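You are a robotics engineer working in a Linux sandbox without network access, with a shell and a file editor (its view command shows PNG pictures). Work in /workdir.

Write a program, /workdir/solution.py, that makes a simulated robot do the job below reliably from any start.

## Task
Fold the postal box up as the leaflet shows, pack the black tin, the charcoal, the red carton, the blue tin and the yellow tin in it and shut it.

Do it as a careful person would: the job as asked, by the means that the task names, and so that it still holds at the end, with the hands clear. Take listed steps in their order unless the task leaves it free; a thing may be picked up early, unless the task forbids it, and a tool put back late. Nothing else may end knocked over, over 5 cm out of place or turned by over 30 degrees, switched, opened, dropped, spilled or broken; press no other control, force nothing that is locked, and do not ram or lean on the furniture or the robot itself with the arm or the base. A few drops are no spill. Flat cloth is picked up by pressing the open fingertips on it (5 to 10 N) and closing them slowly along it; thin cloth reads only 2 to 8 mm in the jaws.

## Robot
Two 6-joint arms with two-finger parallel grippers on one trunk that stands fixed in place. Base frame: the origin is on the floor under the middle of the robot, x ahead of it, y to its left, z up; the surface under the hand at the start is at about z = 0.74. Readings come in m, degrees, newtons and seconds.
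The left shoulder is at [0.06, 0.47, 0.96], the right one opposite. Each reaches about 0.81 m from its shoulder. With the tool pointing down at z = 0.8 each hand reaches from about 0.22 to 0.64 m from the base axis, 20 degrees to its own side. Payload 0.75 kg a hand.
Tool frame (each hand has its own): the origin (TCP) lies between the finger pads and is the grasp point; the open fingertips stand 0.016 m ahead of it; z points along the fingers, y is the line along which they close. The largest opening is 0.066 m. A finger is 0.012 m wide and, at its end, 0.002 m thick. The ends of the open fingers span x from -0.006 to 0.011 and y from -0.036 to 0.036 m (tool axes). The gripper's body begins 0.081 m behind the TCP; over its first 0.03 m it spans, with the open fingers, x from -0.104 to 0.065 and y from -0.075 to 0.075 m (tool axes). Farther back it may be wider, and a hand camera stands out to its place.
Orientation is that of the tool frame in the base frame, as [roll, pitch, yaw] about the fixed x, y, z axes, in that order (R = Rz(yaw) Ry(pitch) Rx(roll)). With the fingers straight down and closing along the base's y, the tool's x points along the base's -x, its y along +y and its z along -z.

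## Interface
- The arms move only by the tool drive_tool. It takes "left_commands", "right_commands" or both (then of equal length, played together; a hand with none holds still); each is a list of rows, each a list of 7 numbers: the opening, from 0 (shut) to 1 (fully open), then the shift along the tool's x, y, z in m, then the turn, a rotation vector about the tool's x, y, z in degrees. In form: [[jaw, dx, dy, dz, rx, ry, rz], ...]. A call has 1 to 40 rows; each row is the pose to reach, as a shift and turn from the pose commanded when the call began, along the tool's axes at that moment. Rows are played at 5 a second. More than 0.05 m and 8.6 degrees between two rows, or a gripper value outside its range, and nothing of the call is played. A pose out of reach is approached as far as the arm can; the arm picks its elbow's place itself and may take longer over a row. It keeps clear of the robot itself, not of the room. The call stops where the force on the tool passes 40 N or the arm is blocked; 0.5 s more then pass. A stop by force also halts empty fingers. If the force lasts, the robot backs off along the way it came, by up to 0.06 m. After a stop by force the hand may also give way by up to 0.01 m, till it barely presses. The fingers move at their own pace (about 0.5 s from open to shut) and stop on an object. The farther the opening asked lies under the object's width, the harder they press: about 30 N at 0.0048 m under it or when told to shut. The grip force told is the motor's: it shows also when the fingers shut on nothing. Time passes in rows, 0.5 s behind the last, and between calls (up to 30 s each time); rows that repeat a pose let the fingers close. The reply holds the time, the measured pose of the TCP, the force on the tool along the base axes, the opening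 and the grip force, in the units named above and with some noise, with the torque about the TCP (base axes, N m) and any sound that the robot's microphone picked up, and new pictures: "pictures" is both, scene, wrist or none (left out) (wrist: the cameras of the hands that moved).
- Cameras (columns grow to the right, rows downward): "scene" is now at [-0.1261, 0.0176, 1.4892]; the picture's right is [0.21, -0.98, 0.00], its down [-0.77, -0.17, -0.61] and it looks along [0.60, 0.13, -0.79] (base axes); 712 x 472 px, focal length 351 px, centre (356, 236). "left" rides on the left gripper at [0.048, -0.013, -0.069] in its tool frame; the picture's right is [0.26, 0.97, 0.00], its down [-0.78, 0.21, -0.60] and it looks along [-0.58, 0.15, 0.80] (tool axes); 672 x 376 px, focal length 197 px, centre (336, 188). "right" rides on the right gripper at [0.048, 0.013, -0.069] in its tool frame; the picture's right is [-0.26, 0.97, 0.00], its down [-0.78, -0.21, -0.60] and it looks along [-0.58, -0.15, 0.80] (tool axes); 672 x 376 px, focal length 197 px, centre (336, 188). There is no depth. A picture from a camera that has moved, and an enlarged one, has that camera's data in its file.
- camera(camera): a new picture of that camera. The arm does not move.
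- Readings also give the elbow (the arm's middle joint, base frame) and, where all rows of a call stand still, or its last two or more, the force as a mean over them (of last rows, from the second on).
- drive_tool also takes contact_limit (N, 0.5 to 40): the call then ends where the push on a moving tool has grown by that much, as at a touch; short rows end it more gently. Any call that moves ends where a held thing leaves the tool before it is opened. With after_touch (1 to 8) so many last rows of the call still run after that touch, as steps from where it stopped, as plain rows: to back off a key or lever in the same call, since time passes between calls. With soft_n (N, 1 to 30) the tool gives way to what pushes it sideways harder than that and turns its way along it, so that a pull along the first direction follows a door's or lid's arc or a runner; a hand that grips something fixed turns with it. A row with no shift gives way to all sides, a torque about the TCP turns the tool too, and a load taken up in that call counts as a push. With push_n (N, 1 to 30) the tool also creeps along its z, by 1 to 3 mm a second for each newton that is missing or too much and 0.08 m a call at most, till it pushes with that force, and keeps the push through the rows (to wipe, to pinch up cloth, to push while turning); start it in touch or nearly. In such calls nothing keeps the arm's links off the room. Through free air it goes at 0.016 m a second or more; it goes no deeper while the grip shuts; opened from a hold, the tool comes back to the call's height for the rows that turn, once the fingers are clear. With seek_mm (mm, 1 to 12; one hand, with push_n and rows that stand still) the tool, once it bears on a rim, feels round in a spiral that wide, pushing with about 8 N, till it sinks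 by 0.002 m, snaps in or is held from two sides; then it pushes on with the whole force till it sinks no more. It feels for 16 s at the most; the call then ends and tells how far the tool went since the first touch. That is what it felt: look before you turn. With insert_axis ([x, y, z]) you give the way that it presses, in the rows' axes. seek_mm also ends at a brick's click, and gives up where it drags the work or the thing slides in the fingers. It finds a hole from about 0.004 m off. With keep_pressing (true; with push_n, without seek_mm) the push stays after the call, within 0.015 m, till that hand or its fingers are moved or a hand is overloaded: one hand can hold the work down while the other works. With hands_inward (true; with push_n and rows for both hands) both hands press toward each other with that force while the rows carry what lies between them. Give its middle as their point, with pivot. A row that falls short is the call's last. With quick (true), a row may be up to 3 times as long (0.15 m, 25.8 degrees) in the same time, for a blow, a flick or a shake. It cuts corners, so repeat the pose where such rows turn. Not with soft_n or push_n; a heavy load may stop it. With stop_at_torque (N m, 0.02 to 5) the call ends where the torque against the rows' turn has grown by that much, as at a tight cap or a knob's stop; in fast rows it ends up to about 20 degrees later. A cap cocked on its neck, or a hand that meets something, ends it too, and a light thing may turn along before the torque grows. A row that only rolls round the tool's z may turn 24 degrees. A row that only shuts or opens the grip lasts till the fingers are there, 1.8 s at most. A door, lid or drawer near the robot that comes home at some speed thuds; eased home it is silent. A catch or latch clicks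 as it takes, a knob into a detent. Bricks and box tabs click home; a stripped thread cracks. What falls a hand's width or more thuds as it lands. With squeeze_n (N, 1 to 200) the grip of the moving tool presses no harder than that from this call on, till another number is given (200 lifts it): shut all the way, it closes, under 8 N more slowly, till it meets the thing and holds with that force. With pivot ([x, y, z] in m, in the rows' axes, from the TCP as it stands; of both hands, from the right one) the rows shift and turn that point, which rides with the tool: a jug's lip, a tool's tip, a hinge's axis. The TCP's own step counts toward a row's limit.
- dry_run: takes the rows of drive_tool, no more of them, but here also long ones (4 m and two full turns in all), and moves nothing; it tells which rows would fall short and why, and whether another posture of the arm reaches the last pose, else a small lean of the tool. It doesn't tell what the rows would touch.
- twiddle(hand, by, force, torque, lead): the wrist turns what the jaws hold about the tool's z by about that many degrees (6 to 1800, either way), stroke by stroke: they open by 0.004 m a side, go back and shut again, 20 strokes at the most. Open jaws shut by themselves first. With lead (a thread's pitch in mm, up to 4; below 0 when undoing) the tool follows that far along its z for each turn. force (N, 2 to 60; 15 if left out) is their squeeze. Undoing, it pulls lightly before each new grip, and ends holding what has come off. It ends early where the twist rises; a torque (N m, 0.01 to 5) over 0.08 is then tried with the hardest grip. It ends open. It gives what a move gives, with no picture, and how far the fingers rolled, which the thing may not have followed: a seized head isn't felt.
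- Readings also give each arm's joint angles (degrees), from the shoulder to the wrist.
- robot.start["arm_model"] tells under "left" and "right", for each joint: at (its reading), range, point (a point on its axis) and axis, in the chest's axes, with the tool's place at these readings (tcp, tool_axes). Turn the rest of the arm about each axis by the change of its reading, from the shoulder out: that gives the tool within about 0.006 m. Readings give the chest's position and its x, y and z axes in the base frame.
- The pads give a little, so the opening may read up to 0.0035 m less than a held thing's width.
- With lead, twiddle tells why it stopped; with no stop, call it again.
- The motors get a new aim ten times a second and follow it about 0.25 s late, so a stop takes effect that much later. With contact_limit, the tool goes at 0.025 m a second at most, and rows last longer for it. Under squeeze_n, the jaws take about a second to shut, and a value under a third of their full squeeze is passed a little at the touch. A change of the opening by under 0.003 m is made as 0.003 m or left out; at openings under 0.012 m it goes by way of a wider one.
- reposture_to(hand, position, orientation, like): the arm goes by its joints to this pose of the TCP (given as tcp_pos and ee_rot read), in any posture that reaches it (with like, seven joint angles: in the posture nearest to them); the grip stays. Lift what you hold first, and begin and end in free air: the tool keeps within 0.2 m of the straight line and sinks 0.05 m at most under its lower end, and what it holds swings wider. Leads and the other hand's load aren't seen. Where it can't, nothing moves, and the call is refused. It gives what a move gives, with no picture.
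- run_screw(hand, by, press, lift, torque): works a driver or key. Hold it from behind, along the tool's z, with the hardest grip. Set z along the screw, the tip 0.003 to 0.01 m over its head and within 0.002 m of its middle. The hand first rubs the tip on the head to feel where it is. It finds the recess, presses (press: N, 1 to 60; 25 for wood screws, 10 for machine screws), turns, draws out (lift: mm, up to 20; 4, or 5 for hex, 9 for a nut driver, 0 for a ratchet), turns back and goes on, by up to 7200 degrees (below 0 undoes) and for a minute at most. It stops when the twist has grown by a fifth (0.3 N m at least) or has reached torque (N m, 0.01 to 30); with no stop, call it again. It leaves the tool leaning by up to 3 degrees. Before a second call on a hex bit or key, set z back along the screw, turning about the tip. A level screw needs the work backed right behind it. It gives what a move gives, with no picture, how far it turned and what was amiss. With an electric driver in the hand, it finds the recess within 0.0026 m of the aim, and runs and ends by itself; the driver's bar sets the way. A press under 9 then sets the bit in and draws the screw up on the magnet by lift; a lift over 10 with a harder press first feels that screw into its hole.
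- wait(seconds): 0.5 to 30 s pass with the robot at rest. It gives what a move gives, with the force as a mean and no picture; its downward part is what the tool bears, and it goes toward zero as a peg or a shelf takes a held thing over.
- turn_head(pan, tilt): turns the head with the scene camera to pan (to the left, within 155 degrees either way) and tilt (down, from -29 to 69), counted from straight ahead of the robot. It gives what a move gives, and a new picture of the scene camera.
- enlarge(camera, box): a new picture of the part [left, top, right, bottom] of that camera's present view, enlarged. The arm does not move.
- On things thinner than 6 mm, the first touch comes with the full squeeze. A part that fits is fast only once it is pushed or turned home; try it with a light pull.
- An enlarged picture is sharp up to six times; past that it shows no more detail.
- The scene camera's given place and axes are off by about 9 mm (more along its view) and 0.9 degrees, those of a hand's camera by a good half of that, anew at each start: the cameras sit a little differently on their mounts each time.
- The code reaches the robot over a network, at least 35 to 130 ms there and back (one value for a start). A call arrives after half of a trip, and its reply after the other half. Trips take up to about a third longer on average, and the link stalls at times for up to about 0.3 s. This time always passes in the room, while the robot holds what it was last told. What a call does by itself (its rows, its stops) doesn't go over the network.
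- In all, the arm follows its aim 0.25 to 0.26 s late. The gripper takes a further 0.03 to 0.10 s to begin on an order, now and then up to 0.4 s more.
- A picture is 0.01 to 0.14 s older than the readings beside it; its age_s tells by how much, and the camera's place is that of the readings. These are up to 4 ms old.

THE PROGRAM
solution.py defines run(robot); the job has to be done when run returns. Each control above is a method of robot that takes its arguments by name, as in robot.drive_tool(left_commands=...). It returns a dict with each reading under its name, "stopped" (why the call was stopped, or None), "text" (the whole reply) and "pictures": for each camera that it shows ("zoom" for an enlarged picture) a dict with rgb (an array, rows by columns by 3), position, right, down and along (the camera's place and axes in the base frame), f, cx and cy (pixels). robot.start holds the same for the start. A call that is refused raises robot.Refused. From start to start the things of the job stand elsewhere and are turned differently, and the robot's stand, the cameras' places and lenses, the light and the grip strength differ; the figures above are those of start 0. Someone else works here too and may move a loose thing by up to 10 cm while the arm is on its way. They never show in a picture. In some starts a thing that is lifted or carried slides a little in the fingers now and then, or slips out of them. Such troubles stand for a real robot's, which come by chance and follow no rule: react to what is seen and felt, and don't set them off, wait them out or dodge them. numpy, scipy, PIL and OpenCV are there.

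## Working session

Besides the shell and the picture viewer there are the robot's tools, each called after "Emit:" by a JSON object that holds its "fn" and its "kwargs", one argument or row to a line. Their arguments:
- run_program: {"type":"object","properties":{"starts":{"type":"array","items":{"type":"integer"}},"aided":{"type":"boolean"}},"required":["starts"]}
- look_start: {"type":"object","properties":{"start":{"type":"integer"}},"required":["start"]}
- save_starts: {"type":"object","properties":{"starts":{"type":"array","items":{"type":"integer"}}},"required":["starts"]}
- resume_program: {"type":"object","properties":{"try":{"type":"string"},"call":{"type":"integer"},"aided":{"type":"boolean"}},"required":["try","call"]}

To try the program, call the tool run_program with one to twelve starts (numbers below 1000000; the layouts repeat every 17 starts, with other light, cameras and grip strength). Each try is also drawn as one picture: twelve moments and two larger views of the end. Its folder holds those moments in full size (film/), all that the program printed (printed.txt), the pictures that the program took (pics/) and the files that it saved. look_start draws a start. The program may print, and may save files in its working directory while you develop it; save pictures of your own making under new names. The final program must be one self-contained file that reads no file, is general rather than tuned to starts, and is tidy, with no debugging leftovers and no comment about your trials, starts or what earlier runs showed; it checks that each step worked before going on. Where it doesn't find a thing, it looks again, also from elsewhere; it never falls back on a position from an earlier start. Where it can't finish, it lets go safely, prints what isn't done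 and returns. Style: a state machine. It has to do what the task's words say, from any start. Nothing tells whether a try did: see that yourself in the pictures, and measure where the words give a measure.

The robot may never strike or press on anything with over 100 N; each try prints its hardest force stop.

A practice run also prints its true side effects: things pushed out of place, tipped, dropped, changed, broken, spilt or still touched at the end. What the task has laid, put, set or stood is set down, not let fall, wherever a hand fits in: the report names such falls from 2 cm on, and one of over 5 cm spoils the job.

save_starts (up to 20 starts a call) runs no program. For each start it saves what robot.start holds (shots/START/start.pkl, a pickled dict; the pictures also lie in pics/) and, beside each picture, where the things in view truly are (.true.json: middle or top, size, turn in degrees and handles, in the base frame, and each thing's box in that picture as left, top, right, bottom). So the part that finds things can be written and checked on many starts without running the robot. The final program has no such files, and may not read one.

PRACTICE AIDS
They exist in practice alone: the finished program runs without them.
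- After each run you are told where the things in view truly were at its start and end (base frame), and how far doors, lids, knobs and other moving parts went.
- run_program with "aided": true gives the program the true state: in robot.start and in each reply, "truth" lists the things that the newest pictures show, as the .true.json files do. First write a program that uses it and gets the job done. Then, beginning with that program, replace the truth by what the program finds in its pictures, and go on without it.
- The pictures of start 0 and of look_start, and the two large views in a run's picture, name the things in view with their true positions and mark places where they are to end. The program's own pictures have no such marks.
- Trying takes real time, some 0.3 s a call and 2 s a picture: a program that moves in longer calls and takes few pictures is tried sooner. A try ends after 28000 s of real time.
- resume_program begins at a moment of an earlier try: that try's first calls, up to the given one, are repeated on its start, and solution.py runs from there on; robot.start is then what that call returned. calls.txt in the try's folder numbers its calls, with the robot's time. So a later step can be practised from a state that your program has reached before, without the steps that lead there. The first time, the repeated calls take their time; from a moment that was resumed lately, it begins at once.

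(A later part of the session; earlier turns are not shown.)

```bash
cd /workdir && wc -l src/*.py
```

```text
   132 src/a_geom.py
   404 src/b_arm.py
   241 src/c_model.py
   329 src/d_see.py
   193 src/e_sight.py
   214 src/f_sides.py
    78 src/g_ears.py
   171 src/h_front.py
   150 src/i_lid.py
   142 src/j_pack.py
    91 src/k_shut.py
    97 src/l_move.py
   256 src/z_run.py
  2498 total
```

```bash
cd /workdir && cat src/z_run.py && cat dev/full.py && cat dev/mk.py
```

```text
# ------------------------------------------------------------------- the job

# A step of the leaflet: `plan` fits it to a place of the box, or fails; `act` carries the plan out. `place` is where
# it is best done, `outcomes` what it may leave behind, and `loose` the creases to be measured after it.
Step = namedtuple('Step', 'name plan act place outcomes loose')
SWEPT = {'front': 51, 'top': 51, 'inner': 7}
TUCKED = {'front': 90, 'top': 90, 'inner': 90}
TRIES = 5


def side_step(box, s):
    """Each of a side's steps wants a place that will do for the ones after it, while there is a hold to move it by."""
    side, ear, name = ('side', s), ('ear', s, BACK), 'near side' if s == NEAR else 'far side'
    place = Place(0.445, -0.175, 184) if s == NEAR else Place(0.375, -0.185, 165)

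    def wrench(rig, box):
        plan_side(s, rig, box.but({side: 28}))
        plan_side(s, rig, box.but({side: 55}))
        return plan_wrench(s, rig, box)

    def lift(rig, box):
        if box['side', -s] > 70:
            wrench(rig, box.but({ear: 28}))
        return plan_lift(s, rig, box)

    if box[side] > 42:
        return Step(f'fold the {name} up', partial(plan_side, s), fold_side, place, [{side: 89, ear: -8, ('ear', s, FRONT): -15}],
                    {side: (30, 110), ear: (-30, 60)})
    if box[side] > 18:
        return Step(f'raise the {name}', partial(plan_side, s), fold_side, place, [{side: 55}],
                    {side: (18, 80), ear: (-5, 60)})
    if box[ear] > 15:
        return Step(f'bend the {name}', wrench, wrench_side, place, [{side: 29}], {side: (0, 40), ear: (0, 60)})
    return Step(f'lift the back ear of the {name}', lift, lift_ear, place, [{ear: 28}], {ear: (0, 60)})


def ear_step(s, t):
    name = f'fold in the {"near" if s == NEAR else "far"} {"back" if t == BACK else "front"} ear'
    return Step(name, partial(plan_ear, s, t), fold_ear, Place(0.372, -0.195, 180), [{('ear', s, t): 0.585 * EAR_TWIST[t]}],
                {('ear', s, t): (-30, 110)})


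def wing_step(s):
    return Step(f'fold in the {"near" if s == NEAR else "far"} wing', partial(plan_wing, s), twist,
                Place(0.395, -0.125, 180) if s == NEAR else Place(0.38, -0.12, 162), [{('wing', s): 91}],
                {'back': (20, 90), ('wing', s): (0, 110)})


SWEEP_STEP = Step('fold the front wall up', plan_sweep, sweep_front, Place(0.39, -0.16, 180), [SWEPT],
                  {'front': (0, 75), 'top': (0, 75)})
TUCK_STEP = Step('fold the inner wall down', plan_tuck, tuck_front, Place(0.39, -0.105, 178),
                 [TUCKED, {'front': 55, 'top': 55, 'inner': 55}], {})
SEAT_STEP = Step('press the tabs home', plan_seat, seat_front, Place(0.39, -0.12, 180), [{}], {})
RAISE_STEP = Step('fold the back wall up', plan_raise, raise_lid, Place(0.395, -0.125, 180), [{'back': 44, 'lid': 10}],
                  {'back': (0, 90), 'lid': (0, 40)})
FLAP_STEP = Step('fold the flap in', plan_flap, twist, Place(0.39, -0.12, 172), [{'flap': 65}],
                 {'back': (20, 90), 'flap': (0, 110)})
SHUT_STEP = Step('shut the lid', plan_shut, shut_lid, Place(0.385, -0.1, 182), [{'back': 89, 'lid': 91, 'flap': 87}],
                 {'back': (35, 92), 'lid': (0, 96)})
PACKING_PLACE = Place(0.355, -0.04, 186, margin=0.002, overhang=0.024)


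class Job:
    """The state machine. Each state is a method that returns the next one; a Setback leads to `recover`."""

    def __init__(self, robot):
        self.rig = Rig(robot)
        self.sight = Sight(self.rig)
        self.tries, self.seatings = Counter(), 0
        self.step, self.guesses, self.loose = None, [], {}
        self.good, self.plan, self.packed = None, None, set()
        self.fallback = 'find_box'

    def run(self, state='find_box'):
        while state:
            try:
                state = getattr(self, state)()
            except Setback as setback:
                print(f'setback: {setback}')
                self.tries['setbacks'] += 1
                state = 'give_up' if state == 'recover' and self.tries['setbacks'] > 40 else 'recover'

    def attempt(self, what, most=TRIES):
        """Count a try; false once there have been too many."""
        self.tries[what] += 1
        return self.tries[what] <= most

    def park(self):
        self.rig.right.park()
        self.rig.left.park()

    def next_fold(self):
        """The leaflet's first step that the box still lacks before it can be packed."""
        rig, box = self.rig, self.rig.box
        flat = [s for s in (NEAR, FAR) if box['side', s] < 70]
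        if flat:
            begun = [s for s in flat if box['side', s] > 18 or box['ear', s, BACK] > 15]
            ready = [s for s in flat if self.plan_for(side_step(box, s))]
            return side_step(box, (begun or ready or flat)[0])
        if box['front'] < 30:
            for s, t in itertools.product((NEAR, FAR), (BACK, FRONT)):
                if box['ear', s, t] < 65:
                    return ear_step(s, t)
            return SWEEP_STEP
        if box['inner'] < 80:
            return TUCK_STEP
        if self.seatings == 0:
            return SEAT_STEP
        if box['back'] < 28:
            return RAISE_STEP
        for s in (NEAR, FAR):
            if box['wing', s] < 75:
                return wing_step(s)
        if box['flap'] < 45:
            return FLAP_STEP
        return SEAT_STEP if self.seatings == 1 else None

    def plan_for(self, step):
        with suppress(Setback):
            if overhang(self.rig, self.rig.box) < step.place.overhang + 0.008:
                return step.plan(self.rig, self.rig.box)

    def doubt(self, what, in_doubt):
        """Stop for what the hand's camera shows. If it shows the same a third time running, touch has to decide."""
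        self.tries[what] *= in_doubt
        if in_doubt and self.attempt(what, 2):
            raise Setback(what)

    def stray(self):
        """The packed good that lies farthest off its place, if that may keep the fingers from the next one's."""
        box = self.rig.box
        offsets = {name: abs(box.local(good.centre)[0] - good.kind.slot[0])
                   for name, good in self.rig.goods.items() if name in self.packed}
        name = max(offsets, key=offsets.get, default=None)
        return name if name and offsets[name] > 0.004 and self.attempt(('set again', name), 1) else None

    def is_shut(self):
        return self.rig.box['back'] + self.rig.box['lid'] > 172

    # The states.

    def find_box(self):
        if not self.attempt('find the box'):
            return 'give_up'
        self.park()
        self.sight.find_blank()
        self.sight.map_table()
        return 'measure_arms'

    def measure_arms(self):
        self.sight.calibrate(self.rig.right, 14)
        self.sight.survey([self.rig.box], {})
        self.sight.calibrate(self.rig.left, 12)
        self.sight.survey([self.rig.box], {})
        self.sight.map_table()
        self.fallback, self.guesses = 'look', [self.rig.box]
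        return 'decide'

    def look(self):
        if not self.attempt(('look', self.step and self.step.name), 4 * TRIES):
            return 'give_up'
        self.park()
        self.guesses, self.loose = [self.sight.survey(self.guesses, self.loose)], {}
        return 'decide'

    def decide(self):
        if self.is_shut():
            return None
        self.step = self.next_fold()
        if self.step is None:
            return 'check_goods'
        return 'fold'

    def fold(self):
        step, box = self.step, self.rig.box
        plan = self.plan_for(step)
        if plan is None:
            return 'move_box'
        if not self.attempt(step.name):
            return 'give_up'
        self.guesses, self.loose = [box, *map(box.but, step.outcomes)], step.loose
        step.act(self.rig, *plan)
        self.guesses = self.guesses[1:] + self.guesses[:1]
        self.seatings += step is SEAT_STEP
        return 'look'

    def move_box(self):
        if not self.attempt(('move', self.step.name), 3):
            return 'give_up'
        rig = self.rig
        goal, move, *how = choose_place(rig, self.step.place, self.step.plan)
        self.guesses = [goal, rig.box]
        move(rig, goal, *how)
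        rig.goods = {name: carried(good, rig.box, goal) for name, good in rig.goods.items()}
        return 'look'

    def check_goods(self):
        """Find the goods afresh, and go on with the first that has not been set down in its place."""
        self.sight.find_goods()
        self.packed = {name for name in self.packed if in_place(self.rig.box, self.rig.goods[name])}
        self.good = next((name for name in GOODS if name not in self.packed), None)
        if self.good is None:
            self.step = SHUT_STEP
            return 'fold'
        return 'plan_packing'

    def plan_packing(self):
        pairs = ways_to_pack(self.rig, self.rig.goods[self.good])
        self.step = Step(f'pack the {self.good}', partial(plan_good, pairs), None, PACKING_PLACE, [], {})
        if not self.attempt(self.step.name, 3 * TRIES):
            return 'give_up'
        self.plan = self.plan_for(self.step)
        if self.plan is None and (stray := self.stray()):
            self.packed.remove(stray)
            return 'check_goods'
        return 'move_box' if self.attempt('bring the box to the goods', 1) or self.plan is None else 'reach'

    def reach(self):
        take = self.plan[0]
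        reach_for(self.rig.left, take)
        seen = self.sight.at_hand(take.good)
        self.doubt(f'the {self.good} is not where it was', seen is None)
        if seen is not None and (np.abs(take.good.local(seen.centre)[:2]) > (0.001 + 0.3 * take.gap, 0.006)).any():
            self.rig.goods[self.good] = seen
            return 'plan_packing'
        return 'pack'

    def pack(self):
        arm, (take, put) = self.rig.left, self.plan
        grip_good(arm, take)
        before = self.sight.hand_view(arm)
        carry_good(arm, take, put)
        same = sameness(before, self.sight.hand_view(arm), take.good)
        print('     at hand same', round(same, 2), take[2:], put.lean)  # dev
        self.doubt(f'the {self.good} has slid in the fingers', same < 0.3)
        set_down(arm, put)
        self.rig.goods[self.good] = put.good
        self.packed.add(self.good)
        return 'look'

    def recover(self):
        self.rig.back_out()
        return self.fallback

    def give_up(self):
        for arm in (self.rig.right, self.rig.left):
            with suppress(Setback):
                arm.park()
        print(f'not done: could not {self.step.name if self.step else "find the box and measure the arms"}, '
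              'nor do what comes after it')


def run(robot):
    Job(robot).run()
VERBOSE.update(["pack","tabs"])
def run(robot): drive(robot,most=8)
#!/usr/bin/env python3
"""mk.py final | mk.py main.py [try checkpoint-substring [index]]: build solution.py"""
import sys,glob,base64,zlib,py_compile,re
src=''.join(open(f).read() for f in sorted(glob.glob('/workdir/src/*.py')))
if sys.argv[1]=='final':
    out=''.join(l for l in src.splitlines(True) if not l.lstrip().startswith('show(') and '# dev' not in l)
else:
    blob=''
    if len(sys.argv)>2:
        f=sorted(glob.glob(f'/workdir/runs/{sys.argv[2]}*/ck_*{sys.argv[3]}*.pkl'))[int(sys.argv[4]) if len(sys.argv)>4 else -1]
        blob=base64.b64encode(zlib.compress(open(f,'rb').read())).decode(); print('resume',f.split('/')[-2],'call',int(f.split('ck_')[1][:4]),f.split('/')[-1])
    out=src+'\n'+open('/workdir/dev/dbg.py').read()+f'RESUME={blob!r}\n'+open('/workdir/'+sys.argv[1]).read()
open('/workdir/solution.py','w').write(out)
py_compile.compile('/workdir/solution.py',doraise=True)
```

```bash
cd /workdir && python3 dev/mk.py dev/full.py && cat src/a_geom.py src/b_arm.py
```

```text
import copy
import itertools
import math
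import re
from collections import Counter, namedtuple
from contextlib import contextmanager, suppress
from functools import cache, partial

import cv2
import numpy as np
from scipy.spatial.distance import cdist
from scipy.spatial.transform import Rotation

# ---------------------------------------------------------------- geometry

X, Y, Z = np.eye(3)


def sin(a):
    return np.sin(np.radians(a))


def cos(a):
    return np.cos(np.radians(a))


def unit(v):
    v = np.asarray(v, float)
    return v / np.linalg.norm(v)


def turn(axis, angle):
    """Rotation matrix about a unit axis; all angles are in degrees."""
    x, y, z = axis
    k = np.array([[0, -z, y], [z, 0, -x], [-y, x, 0]], float)
    a = math.radians(angle)
    return np.eye(3) + math.sin(a) * k + (1 - math.cos(a)) * k @ k


def from_rotvec(v):
    return Rotation.from_rotvec(np.asarray(v, float), degrees=True).as_matrix()


def to_rotvec(R):
    return Rotation.from_matrix(R).as_rotvec(degrees=True)


def wrap(a):
    return (a + 180) % 360 - 180


def steps(a, b, size):
    """Values from a (left out) to b that lie at most size apart."""
    return np.linspace(a, b, max(1, math.ceil(abs(b - a) / size)) + 1)[1:]


# -------------------------------------------------------------- kinematics

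SHOULDER = {'left': np.array([0.06, 0.47, 0.96]), 'right': np.array([0.06, -0.47, 0.96])}
MIRROR = {'left': -1, 'right': 1}
UPPER_ARM, FOREARM, HAND = np.array([0.0595, 0, 0.3]), 0.3, 0.1998
JOINT_RANGE = np.array([[-172, 172], [-100, 68.5], [35, 174], [-172, 172], [-102, 123], [-170, 170]], float)
STRAIGHT_WRIST = 12
JOINT_STIFFNESS = np.array([150, 260, 220, 30, 128, 15.0])
OPEN = 0.066
TIP = np.array([0.0025, 0, 0.0155])
HAND_CORNERS = np.array([(x, y, z) for x, w in ((-0.104, 0.025), (0.0, 0.075), (0.065, 0.015))
                         for y in (-w, w) for z in (-0.081, -0.111)])
HAND_BODY = np.vstack([HAND_CORNERS, [(0.055, y, -0.06) for y in (-0.02, 0.02)],
                       [(x, y, z) for x in (-0.04, 0.04) for y in (-0.04, 0.04) for z in (-0.16, -0.22)]])
FINGERS = np.array([(x * f, side * (0.035 + 0.035 * f), 0.016 - 0.09 * f)
                    for f in (0, 0.33, 0.67, 1) for x in (-0.03, 0.03) for side in (-1, 0, 1)])
HAND_POINTS = np.vstack([HAND_BODY, FINGERS])
PARKING = {'left': (0.28, 0.45, 0.95), 'right': (0.28, -0.58, 0.95)}
PLATE_EDGE, PLATE_TOP, TABLE = 0.186, 0.853, 0.74
APART = 0.04
NOBODY = np.full((1, 3), 9.0)


def forward(hand, q):
    m = MIRROR[hand]
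    R = turn(Z, m * q[0]) @ turn(Y, q[1])
    elbow = SHOULDER[hand] + R @ UPPER_ARM
    R = R @ turn(Y, q[2])
    wrist = elbow + R[:, 2] * FOREARM
    R = R @ turn(Z, m * q[3]) @ turn(Y, q[4]) @ turn(Z, m * q[5])
    return wrist + R[:, 2] * HAND, R


def inverse(hand, p, R, near=None):
    m = MIRROR[hand]
    w = p - R[:, 2] * HAND - SHOULDER[hand]
    upper = np.linalg.norm(UPPER_ARM)
    bend = math.degrees(math.atan2(UPPER_ARM[0], UPPER_ARM[2]))
    el = math.acos(np.clip((w @ w - upper ** 2 - FOREARM ** 2) / (2 * upper * FOREARM), -1, 1))
    lean = math.atan2(math.hypot(w[0], w[1]), w[2]) - math.atan2(FOREARM * math.sin(el), upper + FOREARM * math.cos(el))
    q1, q2, q3 = math.degrees(math.atan2(w[1], w[0])), math.degrees(lean) - bend, math.degrees(el) + bend
    M = (turn(Z, q1) @ turn(Y, q2 + q3)).T @ R
    q4, q5, q6 = np.degrees([math.atan2(M[1, 2], M[0, 2]), math.acos(np.clip(M[2, 2], -1, 1)),
                             math.atan2(M[2, 1], -M[2, 0])])
    q = np.array([m * q1, q2, q3, m * q4, q5, m * q6])
    if near is None:
        return q
    flipped = np.array([*q[:3], wrap(q[3] + 180), -q5, wrap(q[5] + 180)])
    return min(q, flipped, key=lambda c: np.abs(c - near).sum())


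def least_bend(q0, q1):
    """How near the wrist comes to being straight while the tool swings from one posture to the other."""
    a, b = (q[4] * np.exp(1j * math.radians(q[3])) for q in (q0, q1))
    return np.abs(np.linspace(a, b, 9)).min()


def jacobian(hand, q):
    p, R = forward(hand, q)
    J = np.zeros((6, 6))
    for k in range(6):
        p1, R1 = forward(hand, q + 0.01 * np.eye(6)[k])
        J[:3, k] = (p1 - p) / math.radians(0.01)
        D = R1 @ R.T
        J[3:, k] = np.array([D[2, 1], D[0, 2], D[1, 0]]) / math.radians(0.01)
    return J


def joint_lag(hand, q):
    """Sag of the joints and half the width of their friction band, in degrees."""
    p, R = forward(hand, q)
    r = np.hypot(*(p - 0.7 * HAND * R[:, 2] - SHOULDER[hand])[:2])
    return (np.array([-0.02, 0.03 + 2.85 * r, 0.3, 0, 0, 0]),
            np.array([0.13, 0.78 + 0.95 * r, 0.35, 0.25, 0.33, 0.2]))


# -------------------------------------------------------------------- arms

class Setback(Exception):
    """A step went wrong; the hands have to get clear and the step be tried again."""


# A waypoint: tool position and axes, opening to ask for, the wrench the tool is to exert,
# and whether it is meant to go in among the things on the table.
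Way = namedtuple('Way', 'p R opening wrench picking', defaults=[False])
NO_WRENCH = np.zeros(6)
FLIPS = np.eye(3), turn(Z, 180)


def tool_axes(across, lean=0.0, pitch=0.0):
    """Fingers down and closing along `across`; the tips lean that way and pitch to its left."""
    y = unit(across)
    R = np.column_stack([np.cross(y, -Z), y, -Z])
    return turn(np.cross(y, Z), lean) @ turn(y, pitch) @ R


def tip_way(point, R, opening, finger=0, force=None, ask=None):
    """Waypoint with the tip of one finger (-1 or 1 along the tool's y; 0: between them) at a point."""
    offset = R @ (TIP + Y * finger * opening / 2)
    wrench = NO_WRENCH if force is None else np.r_[force, np.cross(offset, force)]
    return Way(np.asarray(point, float) - offset, R, opening if ask is None else ask, wrench)


def outward(hand, p):
    return unit((p - SHOULDER[hand]) * (1, 1, 0))


def camera_axes(picture):
    return np.column_stack([picture['right'], picture['down'], picture['along']])


def shifted(way, d):
    return way._replace(p=way.p + d)


def between(a, b, n):
    """Waypoints at n even steps from one (left out) to another."""
    v = to_rotvec(a.R.T @ b.R)
    return [a._replace(p=a.p + t * (b.p - a.p), R=a.R @ from_rotvec(t * v), wrench=a.wrench + t * (b.wrench - a.wrench),
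                       opening=a.opening + t * (b.opening - a.opening)) for t in np.arange(1, n + 1) / n]


class Arm:
    """One arm. Its soft joints trail their aim, so each aim is led by the expected lag.

    Waypoints are true poses; `errors` holds how the arm and its camera differ from their readings.
    They are given for a tool whose y axis may point either way along the closing line;
    `flip` tells which of the two the wrist really takes.
    """

    # Joint offsets (6), shift (3) and tilt (2) of the shoulder, stretch of the links, turn (3) and shift (3) of the camera.
    ERROR_SPREAD = np.array([0.6, 1, 1, 2, 3, 2, *[0.008] * 3, 0.4, 0.4, 0.012, *[0.4] * 3, *[0.006] * 3])

    def __init__(self, rig, hand):
        self.rig, self.hand = rig, hand
        self.errors = np.zeros(len(self.ERROR_SPREAD))
        self.flip, self.grey = np.eye(3), GREY
        self.aim = self.read()
        self.load = np.zeros(6)
        self.way = Way(*self.aim, self.opening, NO_WRENCH)

    def reading(self, name):
        return self.rig.readings[self.hand + '_' + name]

    def read(self):
        return (np.array(self.reading('tcp_pos')),
                Rotation.from_euler('xyz', self.reading('ee_rot'), degrees=True).as_matrix())

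    @property
    def other(self):
        return self.rig.left if self is self.rig.right else self.rig.right

    @property
    def opening(self):
        return self.reading('width')

    @property
    def joints(self):
        return inverse(self.hand, *self.read(), np.delete(self.reading('joint angles'), 2))

    def pose_at(self, q, errors=None):
        """Where the tool truly is when the joints read q."""
        e = self.errors if errors is None else errors
        p, R = forward(self.hand, q + e[:6])
        shoulder, tilt = SHOULDER[self.hand], turn(X, e[9]) @ turn(Y, e[10])
        wrist = shoulder + e[6:9] + tilt @ (p - R[:, 2] * HAND - shoulder) * (1 + e[11])
        return wrist + tilt @ R[:, 2] * HAND, tilt @ R

    def joints_for(self, way, near=None, flip=None):
        """What the joints read when the tool is truly at the waypoint."""
        e, R = self.errors, way.R @ (self.flip if flip is None else flip)
        shoulder, tilt = SHOULDER[self.hand], turn(X, e[9]) @ turn(Y, e[10])
        wrist = way.p + way.R @ TIP - R @ (TIP + Z * HAND)
        wrist, R = shoulder + tilt.T @ (wrist - shoulder - e[6:9]) / (1 + e[11]), tilt.T @ R
        return inverse(self.hand, wrist + R[:, 2] * HAND, R, near) - e[:6]

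    @property
    def here(self):
        """The measured pose as a waypoint."""
        p, R = self.pose_at(self.joints)
        return Way(p + R @ TIP - R @ self.flip @ TIP, R @ self.flip, self.way.opening, NO_WRENCH)

    def tip(self, finger=0):
        p, R = self.here[:2]
        return p + R @ (TIP + Y * finger * self.opening / 2)

    def camera_pose(self, q, picture, errors=None):
        """The true place and axes of the hand's camera for a picture that was taken at q."""
        e = self.errors if errors is None else errors
        (p0, R0), (p, R) = forward(self.hand, q), self.pose_at(q, e)
        return (p + R @ (R0.T @ (picture['position'] - p0) + e[15:18]),
                R @ turn(X, e[12]) @ turn(Y, e[13]) @ turn(Z, e[14]) @ R0.T @ camera_axes(picture))

    def load_of(self, q, way):
        """How far the joints have to be aimed beyond q for the tool to exert the waypoint's wrench."""
        if not way.wrench.any():
            return np.zeros(6)
        return np.degrees(jacobian(self.hand, q).T @ way.wrench / JOINT_STIFFNESS)

    def strain(self, ways, flip, beside=None):
        """How near the waypoints come to the arm's limits, a straight wrist, the robot, the table and the other arm.

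        Over 0 is too near. `beside` holds the other arm's body if that will not stay where it is now.
        """
        worst, q = -1e3, None
        beside = self.other.body(self.other.joints) if beside is None else beside
        for way in ways:
            last, q = q, self.joints_for(way, None, flip)
            last = q if last is None else last
            worst = max(worst, (JOINT_RANGE[:, 0] - q).max(), (q - JOINT_RANGE[:, 1]).max(),
                        np.abs(q - last)[[3, 5]].max() - 190, STRAIGHT_WRIST - least_bend(last, q))
            if worst > 0:
                break
            aim = q + self.load_of(q, way)
            p, R = forward(self.hand, q)
            x, _, z = (p + HAND_POINTS @ R.T).T
            crowding = max(np.minimum(PLATE_EDGE - x, PLATE_TOP - z).max(), -self.rig.leeway(way, flip),
                           APART - cdist(self.body(q), beside).min())
            worst = max(worst, (JOINT_RANGE[:, 0] - aim).max(), (aim - JOINT_RANGE[:, 1]).max(), crowding * 1000)
            if worst > 0:
                break
        return worst

    def best_flip(self, ways, camera=None, beside=None):
        """The way round of the wrist for these waypoints; camera is the side for the hand's camera."""
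        def cost(flip):
            side = 0 if camera is None else -25 * np.sign((ways[0].R @ flip)[:, 0] @ camera)
            roll = max(abs(self.joints_for(w, None, flip)[5]) for w in ways)
            return 1000 * (self.strain(ways, flip, beside) > 0) + 4 * side + roll
        return min(FLIPS, key=cost)

    def can(self, ways, beside=None):
        return any(self.strain(ways, flip, beside) <= 0 for flip in FLIPS)

    def first_that_fits(self, ways_for, options, beside=None):
        """The first of the options whose waypoints lie within the arm's reach."""
        for option in options:
            if self.can(ways_for(option), beside):
                return option
        raise Setback(f'out of the {self.hand} arm\'s reach')

    def body_along(self, ways, flip):
        return np.vstack([self.body(self.joints_for(way, None, flip)) for way in ways])

    def body(self, q):
        """Points on the hand and the forearm."""
        p, R = self.pose_at(q)
        m = MIRROR[self.hand]
        elbow = SHOULDER[self.hand] + turn(Z, m * q[0]) @ turn(Y, q[1]) @ UPPER_ARM
        return np.vstack([p + HAND_POINTS @ R.T, np.linspace(p - HAND * R[:, 2], elbow, 8)])

    def clearance(self, q0, q1):
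        """The least room that the hand has on the joints' straight way between two postures."""
        swept = np.vstack([self.body(q) for q in np.linspace(q0, q1, 14)])
        return min(self.rig.room(swept).min(), cdist(swept, self.other.body(self.other.joints)).min() - APART)

    def route(self, q0, q1):
        """Postures that lead from one to another, by way of higher ones where that gives more room."""
        def raised(q, h):
            p, R = self.pose_at(q)
            return self.joints_for(Way(p + h * (Z - 0.3 * outward(self.hand, p)), R, 0, NO_WRENCH), q, np.eye(3))

        def room(route):
            within = all(((JOINT_RANGE[:, 0] < q) & (q < JOINT_RANGE[:, 1])).all() for q in route[:-1])
            return min(0.02, *(self.clearance(a, b) for a, b in zip([q0] + route, route))) if within else -1

        routes = [[q1]] + [r for h in (0.06, 0.12, 0.18) for r in
                           ([raised(q0, h), q1], [raised(q1, h), q1], [raised(q0, h), raised(q1, h), q1])]
        enough = min(0.02, self.clearance(q0, q0), self.clearance(q1, q1)) - 0.002
        return next((r for r in routes if room(r) >= enough), None) or max(routes, key=room)

    def reposture(self, q, halvings=3):
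        p, R = forward(self.hand, q)
        try:
            self.rig.call('reposture_to', hand=self.hand, position=p.tolist(), like=np.insert(q, 2, 0).tolist(),
                          orientation=Rotation.from_matrix(R).as_euler('xyz', degrees=True).tolist())
            self.aim = p, R
        except Setback:
            if not halvings:
                raise
            self.reposture((self.joints + q) / 2, halvings - 1)
            self.reposture(q, halvings - 1)

    def jump(self, way, then=(), camera=None, flip=None):
        """Go by the joints to a waypoint in free air, in a planned posture or one that suits the waypoints after it."""
        if flip is None:
            flip = self.best_flip([way, *then], camera)
            if self.strain([way, *then], flip) > 0:
                raise Setback(f'out of the {self.hand} arm\'s reach')
        for q in self.route(self.joints, self.joints_for(way, None, flip)):
            self.reposture(q)
        self.flip, self.load = flip, np.zeros(6)
        self.rig.trail = [paths for paths in self.rig.trail if self not in paths]
        self.way = way._replace(opening=self.way.opening, wrench=NO_WRENCH)

    def park(self):
        """Go to where the arm hides nothing from the head's camera."""
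        way = tip_way(PARKING[self.hand], tool_axes(Y), OPEN)
        if np.linalg.norm(self.way.p - way.p) > 0.01:
            self.jump(way)

    def settle(self):
        """After a stop, take the pose that the arm has got to as its aim."""
        self.way, self.load = self.here, np.zeros(6)
        q = self.joints
        with suppress(Setback):
            self.reposture(q - joint_lag(self.hand, q)[0], 0)

    def let_go(self):
        for move in (lambda: self.grip(min(OPEN, self.opening + 0.02), squeeze_n=200),
                     lambda: self.shift(0.04 * Z - 0.04 * self.way.R[:, 2])):
            with suppress(Setback):
                self.settle()
                move()

    def path(self, ways, step=0.03, twist=6.5):
        """The waypoints with more put between them, one for each row."""
        out, a = [], self.way
        for b in ways:
            rows = max(1, np.linalg.norm(b.p - a.p) / step, np.linalg.norm(to_rotvec(a.R.T @ b.R)) / twist)
            out += between(a, b, math.ceil(rows))
            a = b
        return out

    def lead(self, path):
        """The aims that make the arm follow a path."""
        q = self.joints
        aim = inverse(self.hand, *self.aim, q) - self.load
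        aims = []
        for way in path:
            goal = self.joints_for(way, q)
            sag, play = joint_lag(self.hand, goal)
            moving = np.clip(np.abs(goal - q) / 0.12, 0, 1)
            resting = np.clip(aim, goal - sag - play, goal - sag + play)
            aim = moving * (goal - sag + play * np.sign(goal - q)) + (1 - moving) * resting
            q = np.where(moving >= 1, goal, q)
            self.load = self.load_of(goal, way)
            aims.append((*forward(self.hand, aim + self.load), way.opening))
        self.way = path[-1]
        return aims

    def move(self, *ways, step=0.03, twist=6.5, **options):
        return self.rig.follow({self: self.path(ways, step, twist)}, **options)

    def shift(self, d, **options):
        return self.move(shifted(self.way, d), **options)

    def grip(self, opening, rows=3, **options):
        return self.move(*[self.way._replace(opening=opening)] * rows, **options)

    def lower(self, way, **options):
        """Go down gently to a waypoint that should be free."""
        self.move(way, way, step=0.007, **options)
        if self.here.p[2] - way.p[2] > 0.0045:
            raise Setback(f'something is in the way under the {self.hand} hand')

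    def land(self, finger=0, depth=0.03):
        """Lower the hand till a fingertip bears on something; returns where that tip is."""
        for _ in range(math.ceil(depth / 0.005)):
            before = self.tip(finger)[2]
            self.shift(-0.005 * Z, step=0.0025)
            if self.here.p[2] - self.way.p[2] > 0.003 and before - self.tip(finger)[2] < 0.0025:
                self.way = self.here
                return self.tip(finger)
        raise Setback('felt nothing under the finger')

    def press(self, force, finger=0):
        """Bear on the work with the fingertip where it stands."""
        way = tip_way(self.tip(finger), self.here.R, self.opening, finger, force, self.way.opening)
        self.move(way._replace(wrench=way.wrench / 2), way)


class Rig:
    """The robot with its two arms and its latest readings."""

    def __init__(self, robot):
        self.robot, self.readings = robot, robot.start
        self.left, self.right = Arm(self, 'left'), Arm(self, 'right')
        self.box, self.table, self.goods = None, None, {}
        self.trail, self.clicks = [], 0

    def call(self, name, **arguments):
        try:
            reply = getattr(self.robot, name)(**arguments)
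        except self.robot.Refused as refusal:
            raise Setback(f'{name} was refused: {refusal}')
        if 'left_tcp_pos' in reply:
            self.readings = reply
        self.clicks += sum(line.count('click') for line in reply['text'].splitlines() if 'heard' in line)
        self.note(name, reply)  # dev
        return reply

    def room(self, points):
        """How far each point is from the box, the things on the table and what stands behind them."""
        gap = points[:, 2] - TABLE - 0.03
        if self.table is not None:
            gap = np.minimum(gap, self.table.gap(points))
        return gap if self.box is None else np.minimum(gap, self.box.distance(points))

    def level_under(self, good):
        """What a good at this place stands on: another good, the box's floor, the board or the table."""
        for other in self.goods.values():
            if other.name != good.name and self.box.holds(other) and other.distance(good(0, 0, 0.005)[None])[0] < 0.008:
                return other['z'] + other.height
        if self.box.holds(good):
            return TABLE + CARD
        return TABLE if self.table is not None and self.table.apart[Table.cells(good.centre)] > 0 else BOARD

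    def gap(self, points, picking=False):
        """The least room between these points and the things on the table, the box left out."""
        low = points[points[:, 2] < TABLE + 0.06]
        goods = [good for good in self.goods.values() if len(low) and not picking and not self.box.holds(good)]
        return min([self.table.gap(points, picking).min()] + [good.distance(low).min() - 0.005 for good in goods])

    def leeway(self, way, flip):
        """The least room between a hand and the table with its things. Low fingertips need the table under them."""
        fingers = FINGERS - np.sign(FINGERS) * Y * (OPEN - way.opening) / 2
        points = way.p + np.vstack([HAND_BODY, fingers]) @ (way.R @ flip).T
        least = points[:len(HAND_CORNERS), 2].min() - TABLE - 0.004
        if self.table is None:
            return least
        tips = way.p + np.array([TIP + Y * side * way.opening / 2 for side in (-1, 1)]) @ way.R.T
        return min(least, self.gap(points, way.picking),
                   np.maximum(tips[:, 0] - self.table.edge - 0.008, tips[:, 2] - TABLE - 0.0035).min())

    def rows_for(self, paths):
        """The arms' aims for their paths, equal in number and no farther apart than rows may be."""
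        n = max(len(path) for path in paths.values())
        aims = {arm: [arm.aim] + arm.lead(path + path[-1:] * (n - len(path))) for arm, path in paths.items()}
        rows = {arm: [] for arm in paths}
        for k in range(n):
            moves = {arm: (a[k + 1][0] - a[k][0], to_rotvec(a[k][1].T @ a[k + 1][1])) for arm, a in aims.items()}
            parts = max(1, *(math.ceil(max(np.linalg.norm(d) / 0.049, np.linalg.norm(v) / 8.4))
                             for d, v in moves.values()))
            for arm, (d, v) in moves.items():
                p, R = aims[arm][k][:2]
                rows[arm] += [(p + d * i / parts, R @ from_rotvec(v * i / parts), aims[arm][k + 1][2])
                              for i in range(1, parts + 1)]
        return rows

    def follow(self, paths, carrying=False, **options):
        """Play the arms' paths together. Card that comes and goes between the fingers does not end them."""
        self.trail.append({arm: [arm.way, *path] for arm, path in paths.items()})
        rows, reply = self.rows_for(paths), None
        while any(rows.values()):
            commands = {}
            for arm, ahead in rows.items():
                p0, R0 = arm.aim
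                commands[arm.hand + '_commands'] = [
                    [float(np.clip(w / OPEN, 0, 1)), *(R0.T @ (p - p0)).tolist(), *to_rotvec(R0.T @ R).tolist()]
                    for p, R, w in ahead[:40]]
            reply = self.call('drive_tool', **commands, **options)
            stop, played = reply['stopped'] or '', 40
            if stop and (carrying or 'left the tool' not in stop) or 'out of reach' in reply['text']:
                raise Setback(stop or 'a hand fell short of its path')
            if stop:
                played = int(re.search(r'row (\d+)', stop)[1])
            for arm, ahead in rows.items():
                arm.aim = ahead[:played][-1][:2]
                if stop:
                    arm.reposture(inverse(arm.hand, *arm.aim, arm.joints), 0)
            rows = {arm: ahead[played:] for arm, ahead in rows.items()}
        return reply

    def back_out(self):
        """Take the hands back the way they came, which also sets down and lets go of what they hold."""
        trail, arms = self.trail, (self.left, self.right)
        for arm in arms:
            arm.settle()
        for paths in trail[-1:]:
            for arm, path in paths.items():
                del path[1 + min(range(len(path)), key=lambda k: np.linalg.norm(path[k].p - arm.way.p)):]
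        try:
            for paths in trail[::-1]:
                self.follow({arm: [way._replace(wrench=NO_WRENCH) for way in path[::-1]] for arm, path in paths.items()},
                            squeeze_n=200)
        except Setback:
            for arm in arms:
                arm.let_go()
        self.trail = []
```

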